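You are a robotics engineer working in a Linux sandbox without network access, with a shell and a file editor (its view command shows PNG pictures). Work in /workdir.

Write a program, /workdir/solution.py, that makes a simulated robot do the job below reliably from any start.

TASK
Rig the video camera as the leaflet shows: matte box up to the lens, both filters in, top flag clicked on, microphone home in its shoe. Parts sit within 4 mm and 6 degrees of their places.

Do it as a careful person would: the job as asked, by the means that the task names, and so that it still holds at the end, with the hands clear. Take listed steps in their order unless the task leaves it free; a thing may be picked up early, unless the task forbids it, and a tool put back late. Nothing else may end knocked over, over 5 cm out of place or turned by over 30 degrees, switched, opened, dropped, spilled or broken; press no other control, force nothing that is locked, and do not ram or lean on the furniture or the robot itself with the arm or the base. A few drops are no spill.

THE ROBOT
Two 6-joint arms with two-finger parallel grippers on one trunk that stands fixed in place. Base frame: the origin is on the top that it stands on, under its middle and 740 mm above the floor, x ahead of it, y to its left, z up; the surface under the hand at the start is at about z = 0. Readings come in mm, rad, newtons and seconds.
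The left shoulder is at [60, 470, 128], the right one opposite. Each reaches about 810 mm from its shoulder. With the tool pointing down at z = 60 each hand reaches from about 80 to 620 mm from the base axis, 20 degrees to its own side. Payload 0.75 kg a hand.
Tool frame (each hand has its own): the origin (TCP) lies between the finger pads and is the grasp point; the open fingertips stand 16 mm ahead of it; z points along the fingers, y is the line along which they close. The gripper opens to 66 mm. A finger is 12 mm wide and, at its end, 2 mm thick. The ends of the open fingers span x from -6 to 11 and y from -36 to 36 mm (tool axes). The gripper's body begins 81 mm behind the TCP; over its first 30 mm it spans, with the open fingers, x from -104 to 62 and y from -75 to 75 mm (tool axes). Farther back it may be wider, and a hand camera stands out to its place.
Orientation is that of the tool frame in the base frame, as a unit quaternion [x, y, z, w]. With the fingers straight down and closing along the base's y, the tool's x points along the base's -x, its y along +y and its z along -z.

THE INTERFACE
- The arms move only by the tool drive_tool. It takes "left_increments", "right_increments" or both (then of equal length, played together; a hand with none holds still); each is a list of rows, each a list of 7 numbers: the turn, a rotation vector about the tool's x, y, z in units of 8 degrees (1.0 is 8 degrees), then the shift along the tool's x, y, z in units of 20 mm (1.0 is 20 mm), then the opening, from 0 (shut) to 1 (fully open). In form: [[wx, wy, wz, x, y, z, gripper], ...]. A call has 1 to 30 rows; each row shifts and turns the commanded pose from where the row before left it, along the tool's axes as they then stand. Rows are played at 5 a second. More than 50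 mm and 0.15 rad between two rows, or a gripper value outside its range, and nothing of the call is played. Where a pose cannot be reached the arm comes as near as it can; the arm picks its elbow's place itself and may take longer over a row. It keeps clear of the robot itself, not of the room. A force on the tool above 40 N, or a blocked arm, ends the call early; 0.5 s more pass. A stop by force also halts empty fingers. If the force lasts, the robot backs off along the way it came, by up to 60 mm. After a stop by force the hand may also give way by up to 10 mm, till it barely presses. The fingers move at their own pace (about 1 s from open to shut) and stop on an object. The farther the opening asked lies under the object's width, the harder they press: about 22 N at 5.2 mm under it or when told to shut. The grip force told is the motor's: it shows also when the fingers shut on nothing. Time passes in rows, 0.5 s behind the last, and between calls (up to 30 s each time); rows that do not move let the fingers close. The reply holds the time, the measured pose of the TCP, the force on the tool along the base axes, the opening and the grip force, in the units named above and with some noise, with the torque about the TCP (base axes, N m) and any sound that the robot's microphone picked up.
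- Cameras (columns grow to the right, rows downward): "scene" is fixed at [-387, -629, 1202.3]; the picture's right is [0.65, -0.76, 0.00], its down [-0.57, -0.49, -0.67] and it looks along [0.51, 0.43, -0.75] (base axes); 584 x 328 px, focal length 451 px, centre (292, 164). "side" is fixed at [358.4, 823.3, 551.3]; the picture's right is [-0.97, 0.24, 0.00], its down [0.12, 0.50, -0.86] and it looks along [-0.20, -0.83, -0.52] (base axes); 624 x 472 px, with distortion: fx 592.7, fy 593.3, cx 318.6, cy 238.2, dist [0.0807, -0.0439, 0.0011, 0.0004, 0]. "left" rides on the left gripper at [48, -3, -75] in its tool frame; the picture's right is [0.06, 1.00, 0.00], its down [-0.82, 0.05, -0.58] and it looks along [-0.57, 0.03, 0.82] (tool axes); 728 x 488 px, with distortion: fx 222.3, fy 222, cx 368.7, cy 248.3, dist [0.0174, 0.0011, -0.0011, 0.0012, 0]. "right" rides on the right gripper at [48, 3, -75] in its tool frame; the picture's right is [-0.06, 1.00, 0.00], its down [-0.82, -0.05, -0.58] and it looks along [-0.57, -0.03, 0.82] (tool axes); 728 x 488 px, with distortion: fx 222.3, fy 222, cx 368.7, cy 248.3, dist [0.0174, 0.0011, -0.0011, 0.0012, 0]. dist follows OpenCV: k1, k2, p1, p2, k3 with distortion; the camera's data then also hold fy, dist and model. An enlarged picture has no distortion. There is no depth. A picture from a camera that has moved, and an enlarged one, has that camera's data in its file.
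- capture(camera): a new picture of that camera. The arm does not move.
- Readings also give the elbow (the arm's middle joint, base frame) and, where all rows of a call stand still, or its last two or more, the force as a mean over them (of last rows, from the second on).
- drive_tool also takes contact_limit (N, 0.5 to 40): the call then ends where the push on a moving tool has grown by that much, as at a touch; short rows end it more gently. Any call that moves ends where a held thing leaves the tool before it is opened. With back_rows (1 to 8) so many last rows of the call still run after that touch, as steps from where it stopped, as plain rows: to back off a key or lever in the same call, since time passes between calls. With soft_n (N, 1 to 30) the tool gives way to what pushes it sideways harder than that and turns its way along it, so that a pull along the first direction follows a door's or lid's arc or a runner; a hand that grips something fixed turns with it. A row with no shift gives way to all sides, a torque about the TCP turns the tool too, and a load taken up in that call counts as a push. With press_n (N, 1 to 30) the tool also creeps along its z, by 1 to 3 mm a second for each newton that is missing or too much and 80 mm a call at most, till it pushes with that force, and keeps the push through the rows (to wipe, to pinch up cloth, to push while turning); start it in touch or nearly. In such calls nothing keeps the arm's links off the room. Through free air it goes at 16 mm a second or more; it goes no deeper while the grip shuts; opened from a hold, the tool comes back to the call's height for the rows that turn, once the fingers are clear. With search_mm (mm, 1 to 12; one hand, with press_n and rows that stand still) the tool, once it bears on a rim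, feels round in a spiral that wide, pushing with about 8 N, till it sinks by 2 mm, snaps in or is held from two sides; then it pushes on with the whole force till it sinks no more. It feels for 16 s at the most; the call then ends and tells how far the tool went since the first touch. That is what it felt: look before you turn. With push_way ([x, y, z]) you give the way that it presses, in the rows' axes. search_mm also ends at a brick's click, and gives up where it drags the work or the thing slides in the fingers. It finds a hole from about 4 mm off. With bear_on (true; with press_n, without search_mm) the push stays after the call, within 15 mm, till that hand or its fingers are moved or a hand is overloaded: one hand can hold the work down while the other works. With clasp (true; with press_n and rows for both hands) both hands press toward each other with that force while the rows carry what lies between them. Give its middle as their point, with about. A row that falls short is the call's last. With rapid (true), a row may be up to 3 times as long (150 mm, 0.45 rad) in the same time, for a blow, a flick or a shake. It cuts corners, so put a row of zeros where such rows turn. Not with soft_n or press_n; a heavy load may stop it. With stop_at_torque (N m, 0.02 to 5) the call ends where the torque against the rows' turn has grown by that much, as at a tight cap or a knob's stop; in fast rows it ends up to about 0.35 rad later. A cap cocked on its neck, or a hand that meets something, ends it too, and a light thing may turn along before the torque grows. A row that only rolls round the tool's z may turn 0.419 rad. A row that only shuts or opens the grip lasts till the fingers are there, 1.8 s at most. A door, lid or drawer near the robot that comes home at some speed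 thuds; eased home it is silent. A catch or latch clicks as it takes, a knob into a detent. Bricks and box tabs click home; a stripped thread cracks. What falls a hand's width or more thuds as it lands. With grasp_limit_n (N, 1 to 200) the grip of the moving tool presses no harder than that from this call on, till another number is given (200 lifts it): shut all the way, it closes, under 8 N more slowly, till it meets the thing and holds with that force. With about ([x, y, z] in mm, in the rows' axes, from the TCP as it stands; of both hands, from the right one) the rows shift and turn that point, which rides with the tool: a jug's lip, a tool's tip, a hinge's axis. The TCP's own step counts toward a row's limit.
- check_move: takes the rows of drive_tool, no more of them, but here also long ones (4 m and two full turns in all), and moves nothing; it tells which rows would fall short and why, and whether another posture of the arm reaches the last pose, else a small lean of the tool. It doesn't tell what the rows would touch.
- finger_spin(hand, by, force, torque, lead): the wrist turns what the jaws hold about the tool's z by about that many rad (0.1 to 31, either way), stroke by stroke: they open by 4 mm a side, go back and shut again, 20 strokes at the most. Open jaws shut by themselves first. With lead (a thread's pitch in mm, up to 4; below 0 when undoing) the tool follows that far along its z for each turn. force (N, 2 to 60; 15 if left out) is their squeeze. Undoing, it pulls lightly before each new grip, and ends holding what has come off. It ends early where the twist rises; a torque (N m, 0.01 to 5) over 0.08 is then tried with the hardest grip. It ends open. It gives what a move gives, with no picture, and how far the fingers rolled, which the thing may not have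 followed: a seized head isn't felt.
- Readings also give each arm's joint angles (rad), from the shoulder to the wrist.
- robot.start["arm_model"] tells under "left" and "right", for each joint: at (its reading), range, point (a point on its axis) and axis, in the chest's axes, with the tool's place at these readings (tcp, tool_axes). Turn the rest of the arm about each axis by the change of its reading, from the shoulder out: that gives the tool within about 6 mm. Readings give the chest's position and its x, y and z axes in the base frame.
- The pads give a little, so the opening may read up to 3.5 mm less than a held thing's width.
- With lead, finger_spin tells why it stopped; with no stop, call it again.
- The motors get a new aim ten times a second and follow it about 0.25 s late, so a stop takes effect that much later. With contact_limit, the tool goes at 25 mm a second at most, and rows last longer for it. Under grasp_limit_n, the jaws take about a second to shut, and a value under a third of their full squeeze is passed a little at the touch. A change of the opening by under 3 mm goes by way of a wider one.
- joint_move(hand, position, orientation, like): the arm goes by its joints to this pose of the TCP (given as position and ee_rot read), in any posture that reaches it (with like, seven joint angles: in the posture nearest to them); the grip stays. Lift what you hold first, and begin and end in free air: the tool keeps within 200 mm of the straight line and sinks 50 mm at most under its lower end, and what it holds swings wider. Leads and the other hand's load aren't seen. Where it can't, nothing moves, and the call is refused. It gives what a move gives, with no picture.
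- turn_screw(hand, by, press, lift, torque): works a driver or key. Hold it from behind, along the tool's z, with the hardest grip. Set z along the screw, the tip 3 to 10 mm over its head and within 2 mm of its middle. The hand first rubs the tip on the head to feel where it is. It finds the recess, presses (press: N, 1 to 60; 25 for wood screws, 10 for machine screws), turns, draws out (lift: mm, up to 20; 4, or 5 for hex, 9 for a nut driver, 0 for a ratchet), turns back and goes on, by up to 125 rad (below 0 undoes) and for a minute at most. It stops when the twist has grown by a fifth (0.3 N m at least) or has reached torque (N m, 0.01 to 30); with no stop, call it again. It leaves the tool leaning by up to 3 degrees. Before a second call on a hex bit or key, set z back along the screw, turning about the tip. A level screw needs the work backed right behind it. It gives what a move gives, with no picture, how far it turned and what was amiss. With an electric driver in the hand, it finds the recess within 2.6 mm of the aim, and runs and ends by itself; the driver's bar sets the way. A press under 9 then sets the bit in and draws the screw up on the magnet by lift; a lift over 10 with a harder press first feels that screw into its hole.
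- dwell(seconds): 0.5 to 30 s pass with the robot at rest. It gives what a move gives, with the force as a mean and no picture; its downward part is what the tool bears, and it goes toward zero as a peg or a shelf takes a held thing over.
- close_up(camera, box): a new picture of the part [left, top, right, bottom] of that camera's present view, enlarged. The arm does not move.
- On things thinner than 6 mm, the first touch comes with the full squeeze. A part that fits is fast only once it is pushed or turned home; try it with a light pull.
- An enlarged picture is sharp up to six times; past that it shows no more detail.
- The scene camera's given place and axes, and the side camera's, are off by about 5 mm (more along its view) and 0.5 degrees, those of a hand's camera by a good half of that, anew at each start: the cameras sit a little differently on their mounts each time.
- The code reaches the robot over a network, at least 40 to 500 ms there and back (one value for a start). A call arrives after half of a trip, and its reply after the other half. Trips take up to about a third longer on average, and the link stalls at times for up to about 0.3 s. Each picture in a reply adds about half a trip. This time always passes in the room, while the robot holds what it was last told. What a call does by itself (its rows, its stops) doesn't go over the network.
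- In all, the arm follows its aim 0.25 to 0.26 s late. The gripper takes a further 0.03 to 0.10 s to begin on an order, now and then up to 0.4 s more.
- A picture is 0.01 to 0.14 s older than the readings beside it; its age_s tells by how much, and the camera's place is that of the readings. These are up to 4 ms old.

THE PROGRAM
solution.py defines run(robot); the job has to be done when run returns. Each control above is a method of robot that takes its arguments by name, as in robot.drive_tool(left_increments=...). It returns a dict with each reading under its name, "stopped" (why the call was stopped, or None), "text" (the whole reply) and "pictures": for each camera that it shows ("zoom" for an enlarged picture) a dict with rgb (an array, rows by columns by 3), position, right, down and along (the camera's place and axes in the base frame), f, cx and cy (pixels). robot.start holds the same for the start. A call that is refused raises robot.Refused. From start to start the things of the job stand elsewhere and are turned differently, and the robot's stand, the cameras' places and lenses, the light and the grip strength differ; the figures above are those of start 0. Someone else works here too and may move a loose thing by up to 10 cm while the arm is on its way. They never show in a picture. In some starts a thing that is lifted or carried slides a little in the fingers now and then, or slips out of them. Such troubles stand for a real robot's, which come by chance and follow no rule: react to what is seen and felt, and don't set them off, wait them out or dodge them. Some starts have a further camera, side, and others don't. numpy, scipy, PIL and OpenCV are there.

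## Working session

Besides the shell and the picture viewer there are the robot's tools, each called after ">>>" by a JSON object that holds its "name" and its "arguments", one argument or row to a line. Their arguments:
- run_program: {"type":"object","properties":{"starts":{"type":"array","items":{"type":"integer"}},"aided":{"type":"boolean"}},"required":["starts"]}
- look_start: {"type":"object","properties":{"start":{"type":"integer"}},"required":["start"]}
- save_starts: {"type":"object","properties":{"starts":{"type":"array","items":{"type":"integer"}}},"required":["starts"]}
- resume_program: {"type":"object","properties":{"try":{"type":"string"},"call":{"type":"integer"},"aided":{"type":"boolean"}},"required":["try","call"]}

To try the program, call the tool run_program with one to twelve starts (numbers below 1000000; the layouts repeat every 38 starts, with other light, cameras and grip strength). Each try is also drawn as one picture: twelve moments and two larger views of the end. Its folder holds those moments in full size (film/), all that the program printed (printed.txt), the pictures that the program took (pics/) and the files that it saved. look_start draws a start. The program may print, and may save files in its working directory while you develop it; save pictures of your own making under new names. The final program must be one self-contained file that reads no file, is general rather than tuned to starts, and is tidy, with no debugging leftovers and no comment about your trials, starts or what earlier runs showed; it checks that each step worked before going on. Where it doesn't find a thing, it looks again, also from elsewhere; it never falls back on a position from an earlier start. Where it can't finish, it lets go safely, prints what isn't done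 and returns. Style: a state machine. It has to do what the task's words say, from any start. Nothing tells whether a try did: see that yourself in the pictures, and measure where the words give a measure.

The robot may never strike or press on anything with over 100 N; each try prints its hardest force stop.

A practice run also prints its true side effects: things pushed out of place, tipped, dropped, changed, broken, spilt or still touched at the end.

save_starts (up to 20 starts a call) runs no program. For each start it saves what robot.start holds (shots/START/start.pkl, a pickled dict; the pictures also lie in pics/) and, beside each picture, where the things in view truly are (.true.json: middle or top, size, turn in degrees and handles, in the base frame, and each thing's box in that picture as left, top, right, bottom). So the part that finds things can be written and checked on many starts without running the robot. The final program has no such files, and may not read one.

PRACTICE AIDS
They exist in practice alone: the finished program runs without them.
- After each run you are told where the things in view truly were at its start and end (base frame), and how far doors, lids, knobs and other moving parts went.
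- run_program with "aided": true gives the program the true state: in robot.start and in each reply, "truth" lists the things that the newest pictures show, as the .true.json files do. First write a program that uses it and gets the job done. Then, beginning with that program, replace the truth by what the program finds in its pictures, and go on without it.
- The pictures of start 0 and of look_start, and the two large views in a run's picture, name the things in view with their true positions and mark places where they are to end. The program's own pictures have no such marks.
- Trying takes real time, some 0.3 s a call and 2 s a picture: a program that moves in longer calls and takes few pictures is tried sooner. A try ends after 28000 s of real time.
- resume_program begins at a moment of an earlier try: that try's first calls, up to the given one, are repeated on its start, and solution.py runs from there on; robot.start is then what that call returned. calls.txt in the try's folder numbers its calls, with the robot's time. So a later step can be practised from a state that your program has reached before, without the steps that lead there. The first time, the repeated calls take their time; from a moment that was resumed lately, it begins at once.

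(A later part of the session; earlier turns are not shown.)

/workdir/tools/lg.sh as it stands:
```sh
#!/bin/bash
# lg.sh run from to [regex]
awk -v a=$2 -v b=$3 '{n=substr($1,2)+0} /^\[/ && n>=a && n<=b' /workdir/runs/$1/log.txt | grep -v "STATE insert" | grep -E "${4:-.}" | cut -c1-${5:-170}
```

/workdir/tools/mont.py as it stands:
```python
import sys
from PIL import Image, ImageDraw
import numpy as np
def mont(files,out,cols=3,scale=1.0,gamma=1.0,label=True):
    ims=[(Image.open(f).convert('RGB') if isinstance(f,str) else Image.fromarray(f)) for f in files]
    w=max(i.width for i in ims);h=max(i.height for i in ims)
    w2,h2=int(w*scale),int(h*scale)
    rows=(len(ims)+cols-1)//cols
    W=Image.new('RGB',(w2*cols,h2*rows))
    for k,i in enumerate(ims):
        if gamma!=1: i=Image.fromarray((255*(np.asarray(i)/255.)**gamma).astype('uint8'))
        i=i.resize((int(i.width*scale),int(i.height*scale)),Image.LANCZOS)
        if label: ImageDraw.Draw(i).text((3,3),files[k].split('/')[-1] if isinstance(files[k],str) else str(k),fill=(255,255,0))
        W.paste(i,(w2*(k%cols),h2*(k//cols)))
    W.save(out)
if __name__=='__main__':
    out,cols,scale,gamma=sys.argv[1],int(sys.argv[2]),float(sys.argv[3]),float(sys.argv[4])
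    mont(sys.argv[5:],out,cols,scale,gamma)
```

>>> {"name": "run_program", "arguments": {
  "starts": [10,30,12,20,21,16,18,28]
}}

```text
start 10: the program ran to its end; ended at 586 s after 332 calls; force stops 0; side effects: none; picture: runs/018_start10/film.png
truly, at the start (base frame, mm): matte box middle [227.0, -352.0, 75.0], turned 13.0 degrees; red filter middle [397.0, 148.0, 61.0], turned -54.0 degrees; blue filter middle [369.0, 187.0, 61.0], turned -54.0 degrees; orange microphone middle [270.0, 287.0, 22.0], turned -177.0 degrees; top flag middle [19.0, -290.0, 8.0], turned -147.0 degrees; video camera middle [268.0, -80.0, 88.0], turned -90.0 degrees; filter stand middle [383.0, 167.0, 15.0], turned -54.0 degrees; leaflet middle [530.0, -322.0, 133.0], turned -87.0 degrees
truly, at the end (base frame, mm): matte box middle [268.0, -170.0, 97.0], turned -91.0 degrees; red filter middle [268.0, -150.0, 136.0], turned -90.0 degrees; blue filter middle [268.0, -163.0, 136.0], turned -91.0 degrees; orange microphone middle [268.0, -17.0, 190.0], turned -89.0 degrees; top flag middle [268.0, -213.0, 172.0], turned -89.0 degrees; leaflet middle [530.0, -322.0, 133.0], turned -87.0 degrees; filter stand middle [383.0, 168.0, 15.0], turned -54.0 degrees; video camera middle [268.0, -80.0, 88.0], turned -90.0 degrees
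The video camera is rigged.
box b0 1.7; red b0 0.1; blue b0 1.1; flag b0 1.3; mic b0 1.5

start 30: the program ran to its end; ended at 672 s after 387 calls; force stops 0; side effects: microphone is still touched; video camera is still touched; picture: runs/018_start30/film.png
truly, at the start (base frame, mm): matte box middle [336.0, -70.0, 75.0], turned -32.0 degrees; red filter middle [392.0, 138.0, 61.0], turned -111.0 degrees; blue filter middle [409.0, 183.0, 61.0], turned -111.0 degrees; orange microphone middle [193.0, 181.0, 22.0], turned 45.0 degrees; top flag middle [263.0, -352.0, 8.0], turned -132.0 degrees; video camera middle [218.0, -30.0, 88.0], turned -90.0 degrees; filter stand middle [400.0, 161.0, 15.0], turned -111.0 degrees; leaflet middle [504.0, -217.0, 133.0], turned -89.0 degrees
truly, at the end (base frame, mm): matte box middle [218.0, -117.0, 97.0], turned -90.0 degrees; red filter middle [218.0, -97.0, 136.0], turned -90.0 degrees; blue filter middle [218.0, -111.0, 136.0], turned -90.0 degrees; orange microphone middle [189.0, 156.0, 85.0], turned 56.0 degrees; top flag middle [218.0, -161.0, 172.0], turned -90.0 degrees; video camera middle [218.0, -30.0, 88.0], turned -90.0 degrees; filter stand middle [398.0, 160.0, 15.0], turned -112.0 degrees; leaflet middle [504.0, -217.0, 133.0], turned -89.0 degrees
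lift: stopped in row 16 (right hand): the held thing left the tool; the commanded pose is now the measured one
lift: the microphone is not held as it should be
carry: the microphone is not held as it should be
observe: the microphone is not where it should be
carry: the microphone is not held as it should be
carry: the microphone is not held as it should be
carry: the microphone is not held as it should be
carry: the microphone is not held as it should be
carry: the microphone is not held as it should be
carry: the microphone is not held as it should be
carry: the microphone is not held as it should be
carry: the microphone is not held as it should be
carry: the microphone is not held as it should be
carry: the microphone is not held as it should be
carry: the microphone is not held as it should be
observe: the microphone is not where it should be
give_up: the microphone is not held as it should be
Not in place: microphone
RELOC; box b0 0.8; red b0 -1.5; blue b0 1.0; flag b1 0.6

start 12: the program ran to its end; ended at 756 s after 411 calls; force stops 0; side effects: none; picture: runs/018_start12/film.png
truly, at the start (base frame, mm): matte box middle [66.0, -213.0, 75.0], turned 151.0 degrees; red filter middle [280.0, 183.0, 61.0], turned -75.0 degrees; blue filter middle [267.0, 229.0, 61.0], turned -75.0 degrees; orange microphone middle [123.0, 119.0, 22.0], turned 128.0 degrees; top flag middle [237.0, -319.0, 8.0], turned 100.0 degrees; video camera middle [268.0, -80.0, 88.0], turned -90.0 degrees; filter stand middle [274.0, 206.0, 15.0], turned -75.0 degrees; leaflet middle [536.0, -272.0, 133.0], turned -91.0 degrees
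truly, at the end (base frame, mm): matte box middle [268.0, -167.0, 97.0], turned -90.0 degrees; red filter middle [268.0, -148.0, 136.0], turned -90.0 degrees; blue filter middle [268.0, -161.0, 136.0], turned -90.0 degrees; orange microphone middle [268.0, -17.0, 190.0], turned -90.0 degrees; top flag middle [268.0, -211.0, 172.0], turned -90.0 degrees; filter stand middle [274.0, 206.0, 15.0], turned -75.0 degrees; leaflet middle [536.0, -272.0, 133.0], turned -91.0 degrees; video camera middle [268.0, -80.0, 88.0], turned -90.0 degrees
The video camera is rigged.
box b1 1.1; red b0 0.6; blue b0 1.2; flag b5 -0.3; mic b0 -0.3

start 20: the program ran to its end; ended at 469 s after 270 calls; force stops 0; side effects: none; picture: runs/018_start20/film.png
truly, at the start (base frame, mm): matte box middle [246.0, -329.0, 75.0], turned 95.0 degrees; red filter middle [306.0, 177.0, 61.0], turned -112.0 degrees; blue filter middle [324.0, 221.0, 61.0], turned -112.0 degrees; orange microphone middle [446.0, -6.0, 22.0], turned -69.0 degrees; top flag middle [312.0, -517.0, 8.0], turned 64.0 degrees; video camera middle [268.0, -80.0, 88.0], turned -90.0 degrees; leaflet middle [504.0, -341.0, 133.0], turned -86.0 degrees; filter stand middle [315.0, 199.0, 15.0], turned -112.0 degrees
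truly, at the end (base frame, mm): matte box middle [268.0, -168.0, 97.0], turned -89.0 degrees; red filter middle [268.0, -148.0, 136.0], turned -89.0 degrees; blue filter middle [268.0, -162.0, 136.0], turned -89.0 degrees; orange microphone middle [268.0, -17.0, 190.0], turned -90.0 degrees; top flag middle [268.0, -212.0, 172.0], turned -90.0 degrees; leaflet middle [504.0, -341.0, 133.0], turned -86.0 degrees; filter stand middle [315.0, 199.0, 15.0], turned -112.0 degrees; video camera middle [268.0, -80.0, 88.0], turned -90.0 degrees
The video camera is rigged.
box b0 0.6; red b0 0.4; blue b0 0.1; flag b0 1.0; mic b0 0.9

start 21: the program ran to its end; ended at 629 s after 347 calls; force stops 0; side effects: none; picture: runs/018_start21/film.png
truly, at the start (base frame, mm): matte box middle [397.0, 55.0, 75.0], turned 165.0 degrees; red filter middle [435.0, 179.0, 61.0], turned -79.0 degrees; blue filter middle [426.0, 226.0, 61.0], turned -79.0 degrees; orange microphone middle [291.0, 408.0, 22.0], turned -176.0 degrees; top flag middle [199.0, -368.0, 8.0], turned 130.0 degrees; video camera middle [268.0, 20.0, 88.0], turned -90.0 degrees; filter stand middle [430.0, 203.0, 15.0], turned -79.0 degrees
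truly, at the end (base frame, mm): matte box middle [282.0, -68.0, 97.0], turned -87.0 degrees; red filter middle [280.0, -48.0, 136.0], turned -87.0 degrees; blue filter middle [281.0, -61.0, 136.0], turned -87.0 degrees; orange microphone middle [272.0, 84.0, 190.0], turned -87.0 degrees; top flag middle [284.0, -111.0, 172.0], turned -87.0 degrees; filter stand middle [429.0, 204.0, 15.0], turned -80.0 degrees; video camera middle [276.0, 21.0, 88.0], turned -86.0 degrees
The video camera is rigged.
box b0 1.1; red b0 -0.0; blue b0 0.8; flag b1 0.6; mic b0 0.8

start 16: the program ran to its end; ended at 771 s after 413 calls; force stops 0; side effects: none; picture: runs/018_start16/film.png
truly, at the start (base frame, mm): matte box middle [64.0, -135.0, 75.0], turned 157.0 degrees; red filter middle [268.0, 301.0, 61.0], turned -67.0 degrees; blue filter middle [249.0, 346.0, 61.0], turned -67.0 degrees; orange microphone middle [133.0, 335.0, 22.0], turned -80.0 degrees; top flag middle [164.0, -140.0, 8.0], turned -1.0 degrees; filter stand middle [258.0, 324.0, 15.0], turned -67.0 degrees; video camera middle [118.0, 70.0, 88.0], turned -90.0 degrees
truly, at the end (base frame, mm): matte box middle [118.0, -18.0, 97.0], turned -90.0 degrees; red filter middle [118.0, 1.0, 136.0], turned -90.0 degrees; blue filter middle [118.0, -12.0, 136.0], turned -90.0 degrees; orange microphone middle [118.0, 133.0, 190.0], turned -90.0 degrees; top flag middle [118.0, -62.0, 172.0], turned -90.0 degrees; filter stand middle [259.0, 323.0, 15.0], turned -67.0 degrees; video camera middle [118.0, 70.0, 88.0], turned -90.0 degrees
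The video camera is rigged.
box b0 1.0; red b0 3.5; box b0 1.8; blue b1 3.0; box b0 0.3; flag b0 1.4; mic b0 1.3

start 18: the program ran to its end; ended at 566 s after 288 calls; force stops 0; side effects: none; picture: runs/018_start18/film.png
truly, at the start (base frame, mm): matte box middle [7.0, -261.0, 75.0], turned 32.0 degrees; red filter middle [251.0, 112.0, 61.0], turned -127.0 degrees; blue filter middle [280.0, 150.0, 61.0], turned -127.0 degrees; orange microphone middle [132.0, 251.0, 22.0], turned -120.0 degrees; top flag middle [165.0, -271.0, 8.0], turned -80.0 degrees; leaflet middle [381.0, -209.0, 133.0], turned -89.0 degrees; video camera middle [118.0, -30.0, 88.0], turned -90.0 degrees; filter stand middle [265.0, 131.0, 15.0], turned -127.0 degrees
truly, at the end (base frame, mm): matte box middle [118.0, -117.0, 97.0], turned -90.0 degrees; red filter middle [118.0, -98.0, 136.0], turned -90.0 degrees; blue filter middle [118.0, -111.0, 136.0], turned -90.0 degrees; orange microphone middle [118.0, 33.0, 190.0], turned -90.0 degrees; top flag middle [118.0, -161.0, 172.0], turned -90.0 degrees; leaflet middle [381.0, -209.0, 133.0], turned -89.0 degrees; filter stand middle [265.0, 131.0, 15.0], turned -127.0 degrees
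The video camera is rigged.
box b0 1.2; red b0 0.7; blue b0 -0.7; flag b0 0.5; mic b0 0.5

start 28: the program ran to its end; ended at 617 s after 318 calls; force stops 0; side effects: none; picture: runs/018_start28/film.png
truly, at the start (base frame, mm): matte box middle [269.0, -226.0, 75.0], turned 172.0 degrees; red filter middle [365.0, 165.0, 61.0], turned -108.0 degrees; blue filter middle [380.0, 211.0, 61.0], turned -108.0 degrees; orange microphone middle [229.0, 371.0, 22.0], turned 147.0 degrees; top flag middle [218.0, -432.0, 8.0], turned -151.0 degrees; video camera middle [318.0, -30.0, 88.0], turned -90.0 degrees; filter stand middle [372.0, 188.0, 15.0], turned -108.0 degrees; leaflet middle [511.0, -189.0, 133.0], turned -93.0 degrees
truly, at the end (base frame, mm): matte box middle [318.0, -118.0, 97.0], turned -90.0 degrees; red filter middle [318.0, -98.0, 136.0], turned -90.0 degrees; blue filter middle [318.0, -111.0, 136.0], turned -90.0 degrees; orange microphone middle [318.0, 33.0, 190.0], turned -90.0 degrees; top flag middle [318.0, -161.0, 172.0], turned -90.0 degrees; filter stand middle [373.0, 188.0, 15.0], turned -108.0 degrees; leaflet middle [511.0, -189.0, 133.0], turned -93.0 degrees; video camera middle [318.0, -30.0, 88.0], turned -90.0 degrees
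The video camera is rigged.
box b0 0.2; red b0 0.1; blue b0 1.1; flag b1 3.8; flag b0 -0.2; mic b0 -0.1
```

```bash
cd /workdir; grep -n "STATE choose flag" runs/018_start30/log.txt; tools/lg.sh 018_start30 235 345 '' 150 | grep -A110 "STATE approach mic" | head -110
```

```text
464:[282 537s] STATE choose flag
[282 537s] STATE approach mic
[286 552s]   fit left mic q0.88 n210 s3 (0.5 -2.0 1.3 | -0.3 0.1 -0.1) 
[288 556s]   fit left mic q0.89 n211 s1 (0.2 -0.4 0.4 | -0.1 0.3 -0.0) 
[290 560s]   fit left mic q0.88 n212 s1 (0.4 -0.3 0.2 | -0.0 0.2 0.0) 
[292 564s]  trim (-0.1 -1.6 0.9 | -0.1 -0.2 0.2) 2 (0.5 0.7 0.9 | -0.2 -0.1 -0.1)
[292 564s] STATE grasp mic
[294 565s]   fit left mic q0.89 n160 s0 (-1.1 0.9 0.1 | -0.3 0.3 -0.3) 
[294 565s] STATE lift mic left gap 21.30 (-0.2 -0.1 0.9 | -0.6 -0.3 -0.4)
[296 571s]   fit left mic q0.23 n167 s20 (3.2 -1.6 -3.5 | 0.4 16.9 -3.7) 
[296 571s]   fit left mic q0.24 n169 s8 (2.5 -1.1 -3.4 | 0.1 18.7 -2.4) WIDE
[297 571s]   fit scene mic q0.49 n67 s5 (-0.3 4.7 -1.5 | -1.0 -1.6 4.9) 
[298 571s] SETBACK the microphone is not held as it should be
[298 571s] STATE recover mic left gap 21.30 (-0.2 -0.1 0.9 | -0.6 -0.3 -0.4)
[298 571s] STATE carry mic left gap 21.30 (-0.2 -0.1 0.9 | -0.6 -0.3 -0.4)
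[299 571s]   fit right rig q0.82 n120 s1 (0.1 -0.2 0.2 | -0.0 0.0 -0.3) 
[301 579s]   fit left mic q0.32 n158 s7 (5.9 -2.0 -3.5 | 0.2 6.3 -7.1) 
[301 579s]   fit left mic q0.41 n178 s15 (-0.6 -3.2 -8.5 | -10.0 30.2 -0.9) WIDE
[302 579s]   fit scene mic q0.52 n125 s14 (4.8 -2.8 -8.9 | -3.0 7.8 -12.7) 
[302 579s]   fit scene mic q0.33 n130 s15 (12.2 -7.6 -14.3 | 12.9 -12.7 -4.8) WIDE
[303 579s] SETBACK the microphone is not held as it should be
[303 579s] STATE recover mic left gap 21.30 (-0.2 -0.1 0.9 | -0.6 -0.3 -0.4)
[303 579s] STATE carry mic left gap 21.30 (-0.2 -0.1 0.9 | -0.6 -0.3 -0.4)
[304 579s]   fit right rig q0.82 n117 s1 (0.2 0.0 0.4 | 0.2 -0.0 -0.1) 
[306 583s]   fit left mic q0.31 n161 s4 (6.2 -0.9 -3.4 | -0.0 5.7 -5.0) 
[306 583s]   fit left mic q0.75 n151 s18 (-4.1 0.3 -11.8 | -0.0 38.5 0.8) WIDE
[307 583s]   fit left mic q0.70 n135 s0 (-0.2 0.0 0.1 | -0.0 -0.0 0.0) 
[307 583s]   fit left rig q0.73 n350 s0 (-0.7 -0.3 -0.6 | -0.0 0.3 0.1) 
[307 583s] STATE observe mic left gap 21.30 (11.1 -0.2 -3.3 | -0.4 -38.8 0.3)
[309 592s]   fit left mic q0.70 n135 s0 (-0.0 -0.0 0.0 | 0.0 -0.1 0.1) 
[309 592s]   fit left rig q0.74 n350 s0 (-0.1 -0.0 0.1 | 0.0 0.1 -0.0) 
[310 592s]   fit right rig q0.80 n269 s1 (1.0 -0.1 -0.8 | -0.1 -0.2 0.1) 
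[310 592s]   fit right mic q0.89 n145 s1 (-0.5 0.0 0.4 | 0.1 0.2 0.3) 
[310 592s]  err d-37.3 (-67.3 1.2 -1.5 | 0.2 37.7 1.6) grip (10.9 -0.2 -3.3 | -0.3 -38.7 0.4) b0 lag0.0
[313 604s]   fit left mic q0.09 n145 s7 (-0.1 0.1 0.0 | -0.1 0.6 -2.1) 
[313 604s]   fit left mic q0.44 n83 s9 (2.2 -0.0 11.2 | -9.5 5.4 2.6) WIDE
[313 604s]   fit left rig q1.00 n121 s3 (0.2 0.4 2.2 | 0.1 -0.2 0.2) 
[314 604s]   fit right rig q0.75 n300 s0 (0.3 -0.1 0.1 | -0.0 -0.0 -0.1) 
[314 604s]   fit right mic q0.11 n164 s10 (0.4 0.0 -1.0 | 0.7 -4.3 -0.4) 
[314 604s]   fit right mic q0.26 n151 s12 (-3.9 0.6 -11.8 | 9.8 -2.8 10.6) WIDE
[315 604s]   fit scene rig q0.87 n339 s1 (-0.2 0.1 0.1 | -0.1 0.2 0.3) 
[315 604s]   fit scene mic q0.23 n135 s25 (-0.7 1.4 -0.0 | 0.6 7.1 -1.2) 
[315 604s]   fit scene mic q0.54 n105 s18 (2.9 -0.2 -12.0 | -1.5 -7.5 -18.3) WIDE
[316 604s]   fit side rig q0.75 n101 s2 (2.4 -2.8 1.5 | 0.1 0.2 0.3) 
[316 604s] SETBACK the microphone is not where it should be
[316 604s] STATE recover mic left gap 21.30 (10.8 -0.2 -3.3 | -0.4 -38.7 0.4)
[316 604s] STATE carry mic left gap 21.30 (10.8 -0.2 -3.3 | -0.4 -38.7 0.4)
[317 604s]   fit right rig q0.77 n202 s1 (-0.3 -0.3 -0.1 | -0.2 0.1 -0.1) 
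[320 614s]   fit left mic q0.37 n138 s29 (-1.4 0.3 5.3 | 0.0 16.2 0.5) 
[320 614s]   fit left mic q0.34 n142 s8 (-2.9 0.1 5.9 | 0.9 16.6 -0.4) WIDE
[321 614s]   fit scene mic q0.50 n125 s21 (2.1 -2.6 -5.2 | 0.7 -2.7 -16.6) 
[321 614s]   fit scene mic q0.53 n104 s23 (4.3 3.0 -12.7 | 21.2 -14.1 -17.1) WIDE
[322 614s] SETBACK the microphone is not held as it should be
[322 614s] STATE recover mic left gap 21.30 (10.8 -0.2 -3.3 | -0.3 -38.7 0.4)
[322 614s] STATE carry mic left gap 21.30 (10.8 -0.2 -3.3 | -0.3 -38.7 0.4)
[323 614s]   fit right rig q0.87 n105 s2 (0.3 0.1 0.7 | 0.2 -0.0 -0.5) 
[325 618s]   fit left mic q0.31 n134 s30 (-0.4 7.0 4.8 | 17.9 17.2 4.7) 
[325 618s]   fit left mic q0.32 n133 s12 (-0.8 7.0 4.9 | 18.0 17.5 4.6) WIDE
[326 618s]   fit scene mic q0.51 n120 s11 (2.1 -1.8 -7.8 | 1.7 3.7 -13.9) 
[326 618s]   fit scene mic q0.49 n120 s10 (5.3 -1.7 -9.7 | 2.3 -9.0 -18.3) WIDE
[327 618s] SETBACK the microphone is not held as it should be
[327 618s] STATE recover mic left gap 21.30 (10.8 -0.2 -3.3 | -0.4 -38.7 0.4)
[327 618s] STATE carry mic left gap 21.30 (10.8 -0.2 -3.3 | -0.4 -38.7 0.4)
[328 618s]   fit right rig q0.88 n106 s1 (0.5 0.0 0.5 | 0.3 -0.0 -0.2) 
[330 621s]   fit left mic q0.35 n139 s27 (-0.6 8.4 6.5 | 23.3 16.1 5.0) 
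[330 621s]   fit left mic q0.36 n139 s13 (-0.4 7.9 7.2 | 23.7 14.8 4.3) WIDE
[331 621s]   fit scene mic q0.51 n120 s13 (5.5 -2.9 -7.9 | 0.6 -4.9 -17.0) 
[331 621s]   fit scene mic q0.51 n111 s11 (7.0 -2.6 -9.5 | 0.2 -13.1 -19.9) WIDE
[332 621s] SETBACK the microphone is not held as it should be
[332 621s] STATE recover mic left gap 21.30 (10.8 -0.2 -3.3 | -0.4 -38.7 0.4)
[332 621s] STATE carry mic left gap 21.30 (10.8 -0.2 -3.3 | -0.4 -38.7 0.4)
[333 621s]   fit right rig q0.87 n105 s1 (0.4 -0.1 0.4 | 0.3 -0.0 -0.2) 
[335 624s]   fit left mic q0.37 n135 s22 (1.0 7.9 6.0 | 25.5 16.0 4.0) 
[335 624s]   fit left mic q0.45 n145 s12 (2.0 4.3 11.7 | 26.4 6.2 -0.0) WIDE
[336 624s]   fit scene mic q0.50 n124 s14 (6.0 -2.3 -9.3 | 1.9 -9.0 -18.1) 
[336 624s]   fit scene mic q0.51 n102 s7 (3.2 -0.7 -11.7 | 0.7 -6.8 -17.7) WIDE
[337 624s] SETBACK the microphone is not held as it should be
[337 624s] STATE recover mic left gap 21.30 (10.8 -0.2 -3.3 | -0.4 -38.7 0.4)
[337 624s] STATE carry mic left gap 21.30 (10.8 -0.2 -3.3 | -0.4 -38.7 0.4)
[338 624s]   fit right rig q0.87 n105 s1 (0.5 -0.0 0.4 | 0.3 -0.0 -0.2) 
[340 628s]   fit left mic q0.31 n133 s12 (-0.2 7.2 4.8 | 17.6 17.2 4.9) 
[340 628s]   fit left mic q0.36 n137 s10 (-0.8 8.0 7.1 | 23.4 15.4 4.8) WIDE
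[341 628s]   fit scene mic q0.49 n123 s12 (6.7 -2.6 -9.9 | -0.0 -12.6 -19.6) 
[341 628s]   fit scene mic q0.50 n123 s8 (7.9 -3.5 -8.6 | -0.6 -13.5 -19.9) WIDE
[342 628s] SETBACK the microphone is not held as it should be
[342 628s] STATE recover mic left gap 21.30 (10.8 -0.2 -3.3 | -0.4 -38.7 0.4)
[342 628s] STATE carry mic left gap 21.30 (10.8 -0.2 -3.3 | -0.4 -38.7 0.4)
[343 628s]   fit right rig q0.86 n106 s1 (0.3 0.0 0.4 | 0.2 -0.0 -0.1) 
[345 631s]   fit left mic q0.37 n139 s15 (1.0 7.8 6.4 | 25.9 15.3 3.9) 
[345 631s]   fit left mic q0.37 n137 s9 (0.5 8.0 6.2 | 25.5 15.8 4.2) WIDE
```

```bash
cd /workdir; python3 tools/ov.py 018_start30 3 0.6 294 296 301 306 310 313 314 320 325; grep -h "STATE .* mic .*gap" runs/01[5-8]*/log.txt | grep -E "lift|carry|observe|seat" | head -70 | cut -c1-110 | awk 'NR<60'
```

```text
[603 1195s] STATE lift mic left gap 21.60 (0.3 -0.4 -1.2 | 0.3 -0.3 0.6)
[605 1200s] STATE carry mic left gap 21.60 (0.3 -0.4 -1.3 | 0.4 -0.1 0.7)
[609 1205s] STATE observe mic left gap 21.60 (0.2 -0.4 -1.0 | 0.3 -0.3 0.5)
[633 1251s] STATE seat mic left gap 21.60 (0.3 -0.4 -1.1 | 0.2 -0.3 0.1)
[234 456s] STATE lift mic left gap 21.40 (0.8 -0.2 0.2 | 0.1 -0.0 0.3)
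[236 461s] STATE carry mic left gap 21.40 (0.8 -0.1 0.0 | 0.1 0.3 0.5)
[240 467s] STATE observe mic left gap 21.40 (0.5 -0.1 1.0 | 0.1 -0.4 0.5)
[269 526s] STATE seat mic left gap 21.40 (0.7 -0.3 1.0 | 0.7 0.2 -0.2)
[1994 3427s] STATE lift mic left gap 21.30 (0.6 -0.1 0.3 | 0.5 -0.0 0.7)
[1996 3432s] STATE carry mic left gap 21.30 (0.6 -0.0 0.1 | 0.5 0.3 0.8)
[2001 3441s] STATE observe mic left gap 21.30 (0.7 -0.0 0.3 | 0.5 0.2 0.7)
[2059 3552s] STATE seat mic left gap 21.30 (0.6 -0.1 0.8 | 0.7 0.0 0.2)
[262 436s] STATE lift mic left gap 21.60 (0.2 -0.2 0.6 | -0.1 -0.2 -0.3)
[264 441s] STATE carry mic left gap 21.60 (0.2 -0.3 0.7 | -0.1 -0.1 -0.3)
[268 447s] STATE observe mic left gap 21.60 (0.3 -0.3 0.6 | -0.1 -0.1 -0.3)
[292 491s] STATE seat mic left gap 21.60 (0.3 -0.4 0.5 | -1.0 0.0 -0.2)
[259 430s] STATE lift mic left gap 21.60 (1.8 -0.3 0.2 | -0.5 -0.6 0.6)
[261 434s] STATE carry mic left gap 21.60 (1.9 -0.3 -0.1 | -0.5 -0.3 0.7)
[265 440s] STATE observe mic left gap 21.60 (1.8 -0.3 0.3 | -0.5 -0.7 0.6)
[299 499s] STATE seat mic left gap 21.60 (1.8 -0.3 -0.0 | 0.2 -0.2 0.1)
[284 501s] STATE lift mic left gap 21.80 (-0.8 0.6 0.8 | -0.2 0.9 -0.8)
[286 506s] STATE carry mic left gap 21.80 (-0.8 0.5 0.6 | -0.3 1.0 -0.8)
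[290 512s] STATE observe mic left gap 21.60 (-1.0 0.6 1.0 | -0.2 1.0 -0.6)
[315 558s] STATE seat mic left gap 21.40 (-1.0 0.2 0.7 | -0.3 0.8 0.1)
[366 673s] STATE lift mic left gap 21.50 (-0.4 0.1 0.3 | -0.3 0.3 0.1)
[368 678s] STATE carry mic left gap 21.50 (-0.4 0.1 0.2 | -0.2 0.4 0.2)
[372 685s] STATE observe mic left gap 21.50 (-0.6 0.0 0.6 | -0.3 0.3 0.1)
[397 732s] STATE seat mic left gap 21.50 (-0.5 0.2 0.8 | 1.0 0.3 -0.1)
[370 696s] STATE lift mic left gap 21.50 (-2.2 -0.0 1.0 | -0.5 -0.4 -0.0)
[372 701s] STATE carry mic left gap 21.50 (-2.2 0.1 1.0 | -0.5 -0.4 0.2)
[376 706s] STATE observe mic left gap 21.50 (-2.2 0.0 1.1 | -0.5 -0.5 0.1)
[399 748s] STATE seat mic left gap 21.50 (-2.1 -0.2 0.9 | -1.5 -0.6 0.1)
[245 481s] STATE lift mic left gap 21.60 (-2.2 0.1 0.7 | 0.2 -0.4 0.1)
[247 486s] STATE carry mic left gap 21.60 (-2.2 0.1 0.6 | 0.2 -0.4 0.2)
[251 492s] STATE observe mic left gap 21.60 (-2.2 -0.0 0.5 | 0.2 -0.1 -0.1)
[274 540s] STATE seat mic left gap 21.60 (-2.2 0.1 0.6 | 1.0 -0.3 0.0)
[228 395s] STATE lift mic left gap 21.80 (-1.3 0.0 0.8 | 0.2 0.1 0.3)
[230 400s] STATE carry mic left gap 21.80 (-1.3 0.1 0.8 | 0.2 0.1 0.3)
[234 405s] STATE observe mic left gap 21.80 (-1.4 0.1 0.9 | 0.1 0.2 0.2)
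[256 445s] STATE seat mic left gap 21.80 (-1.8 -0.0 -0.0 | 0.1 -0.2 0.1)
[303 551s] STATE lift mic left gap 21.80 (0.7 -0.2 -0.2 | -0.2 -0.5 -0.2)
[305 556s] STATE carry mic left gap 21.80 (0.7 -0.2 -0.2 | -0.2 -0.5 -0.2)
[309 562s] STATE observe mic left gap 21.80 (0.6 -0.2 -0.1 | -0.2 -0.5 -0.3)
[333 606s] STATE seat mic left gap 21.80 (0.6 -0.2 -0.2 | -0.0 -0.2 -0.2)
[275 535s] STATE lift mic left gap 21.60 (-0.7 -0.4 -0.9 | -0.5 -0.4 0.4)
[277 540s] STATE carry mic left gap 21.60 (-0.7 -0.4 -0.8 | -0.5 -0.3 0.4)
[281 547s] STATE observe mic left gap 21.60 (-0.7 -0.4 -0.8 | -0.6 -0.2 0.2)
[304 592s] STATE seat mic left gap 21.60 (-0.6 -0.2 -0.9 | 0.2 -0.4 0.2)
[294 565s] STATE lift mic left gap 21.30 (-0.2 -0.1 0.9 | -0.6 -0.3 -0.4)
[298 571s] STATE carry mic left gap 21.30 (-0.2 -0.1 0.9 | -0.6 -0.3 -0.4)
[303 579s] STATE carry mic left gap 21.30 (-0.2 -0.1 0.9 | -0.6 -0.3 -0.4)
[307 583s] STATE observe mic left gap 21.30 (11.1 -0.2 -3.3 | -0.4 -38.8 0.3)
[316 604s] STATE carry mic left gap 21.30 (10.8 -0.2 -3.3 | -0.4 -38.7 0.4)
[322 614s] STATE carry mic left gap 21.30 (10.8 -0.2 -3.3 | -0.3 -38.7 0.4)
[327 618s] STATE carry mic left gap 21.30 (10.8 -0.2 -3.3 | -0.4 -38.7 0.4)
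[332 621s] STATE carry mic left gap 21.30 (10.8 -0.2 -3.3 | -0.4 -38.7 0.4)
[337 624s] STATE carry mic left gap 21.30 (10.8 -0.2 -3.3 | -0.4 -38.7 0.4)
[342 628s] STATE carry mic left gap 21.30 (10.8 -0.2 -3.3 | -0.4 -38.7 0.4)
[347 631s] STATE carry mic left gap 21.30 (10.8 -0.2 -3.3 | -0.4 -38.7 0.4)
```

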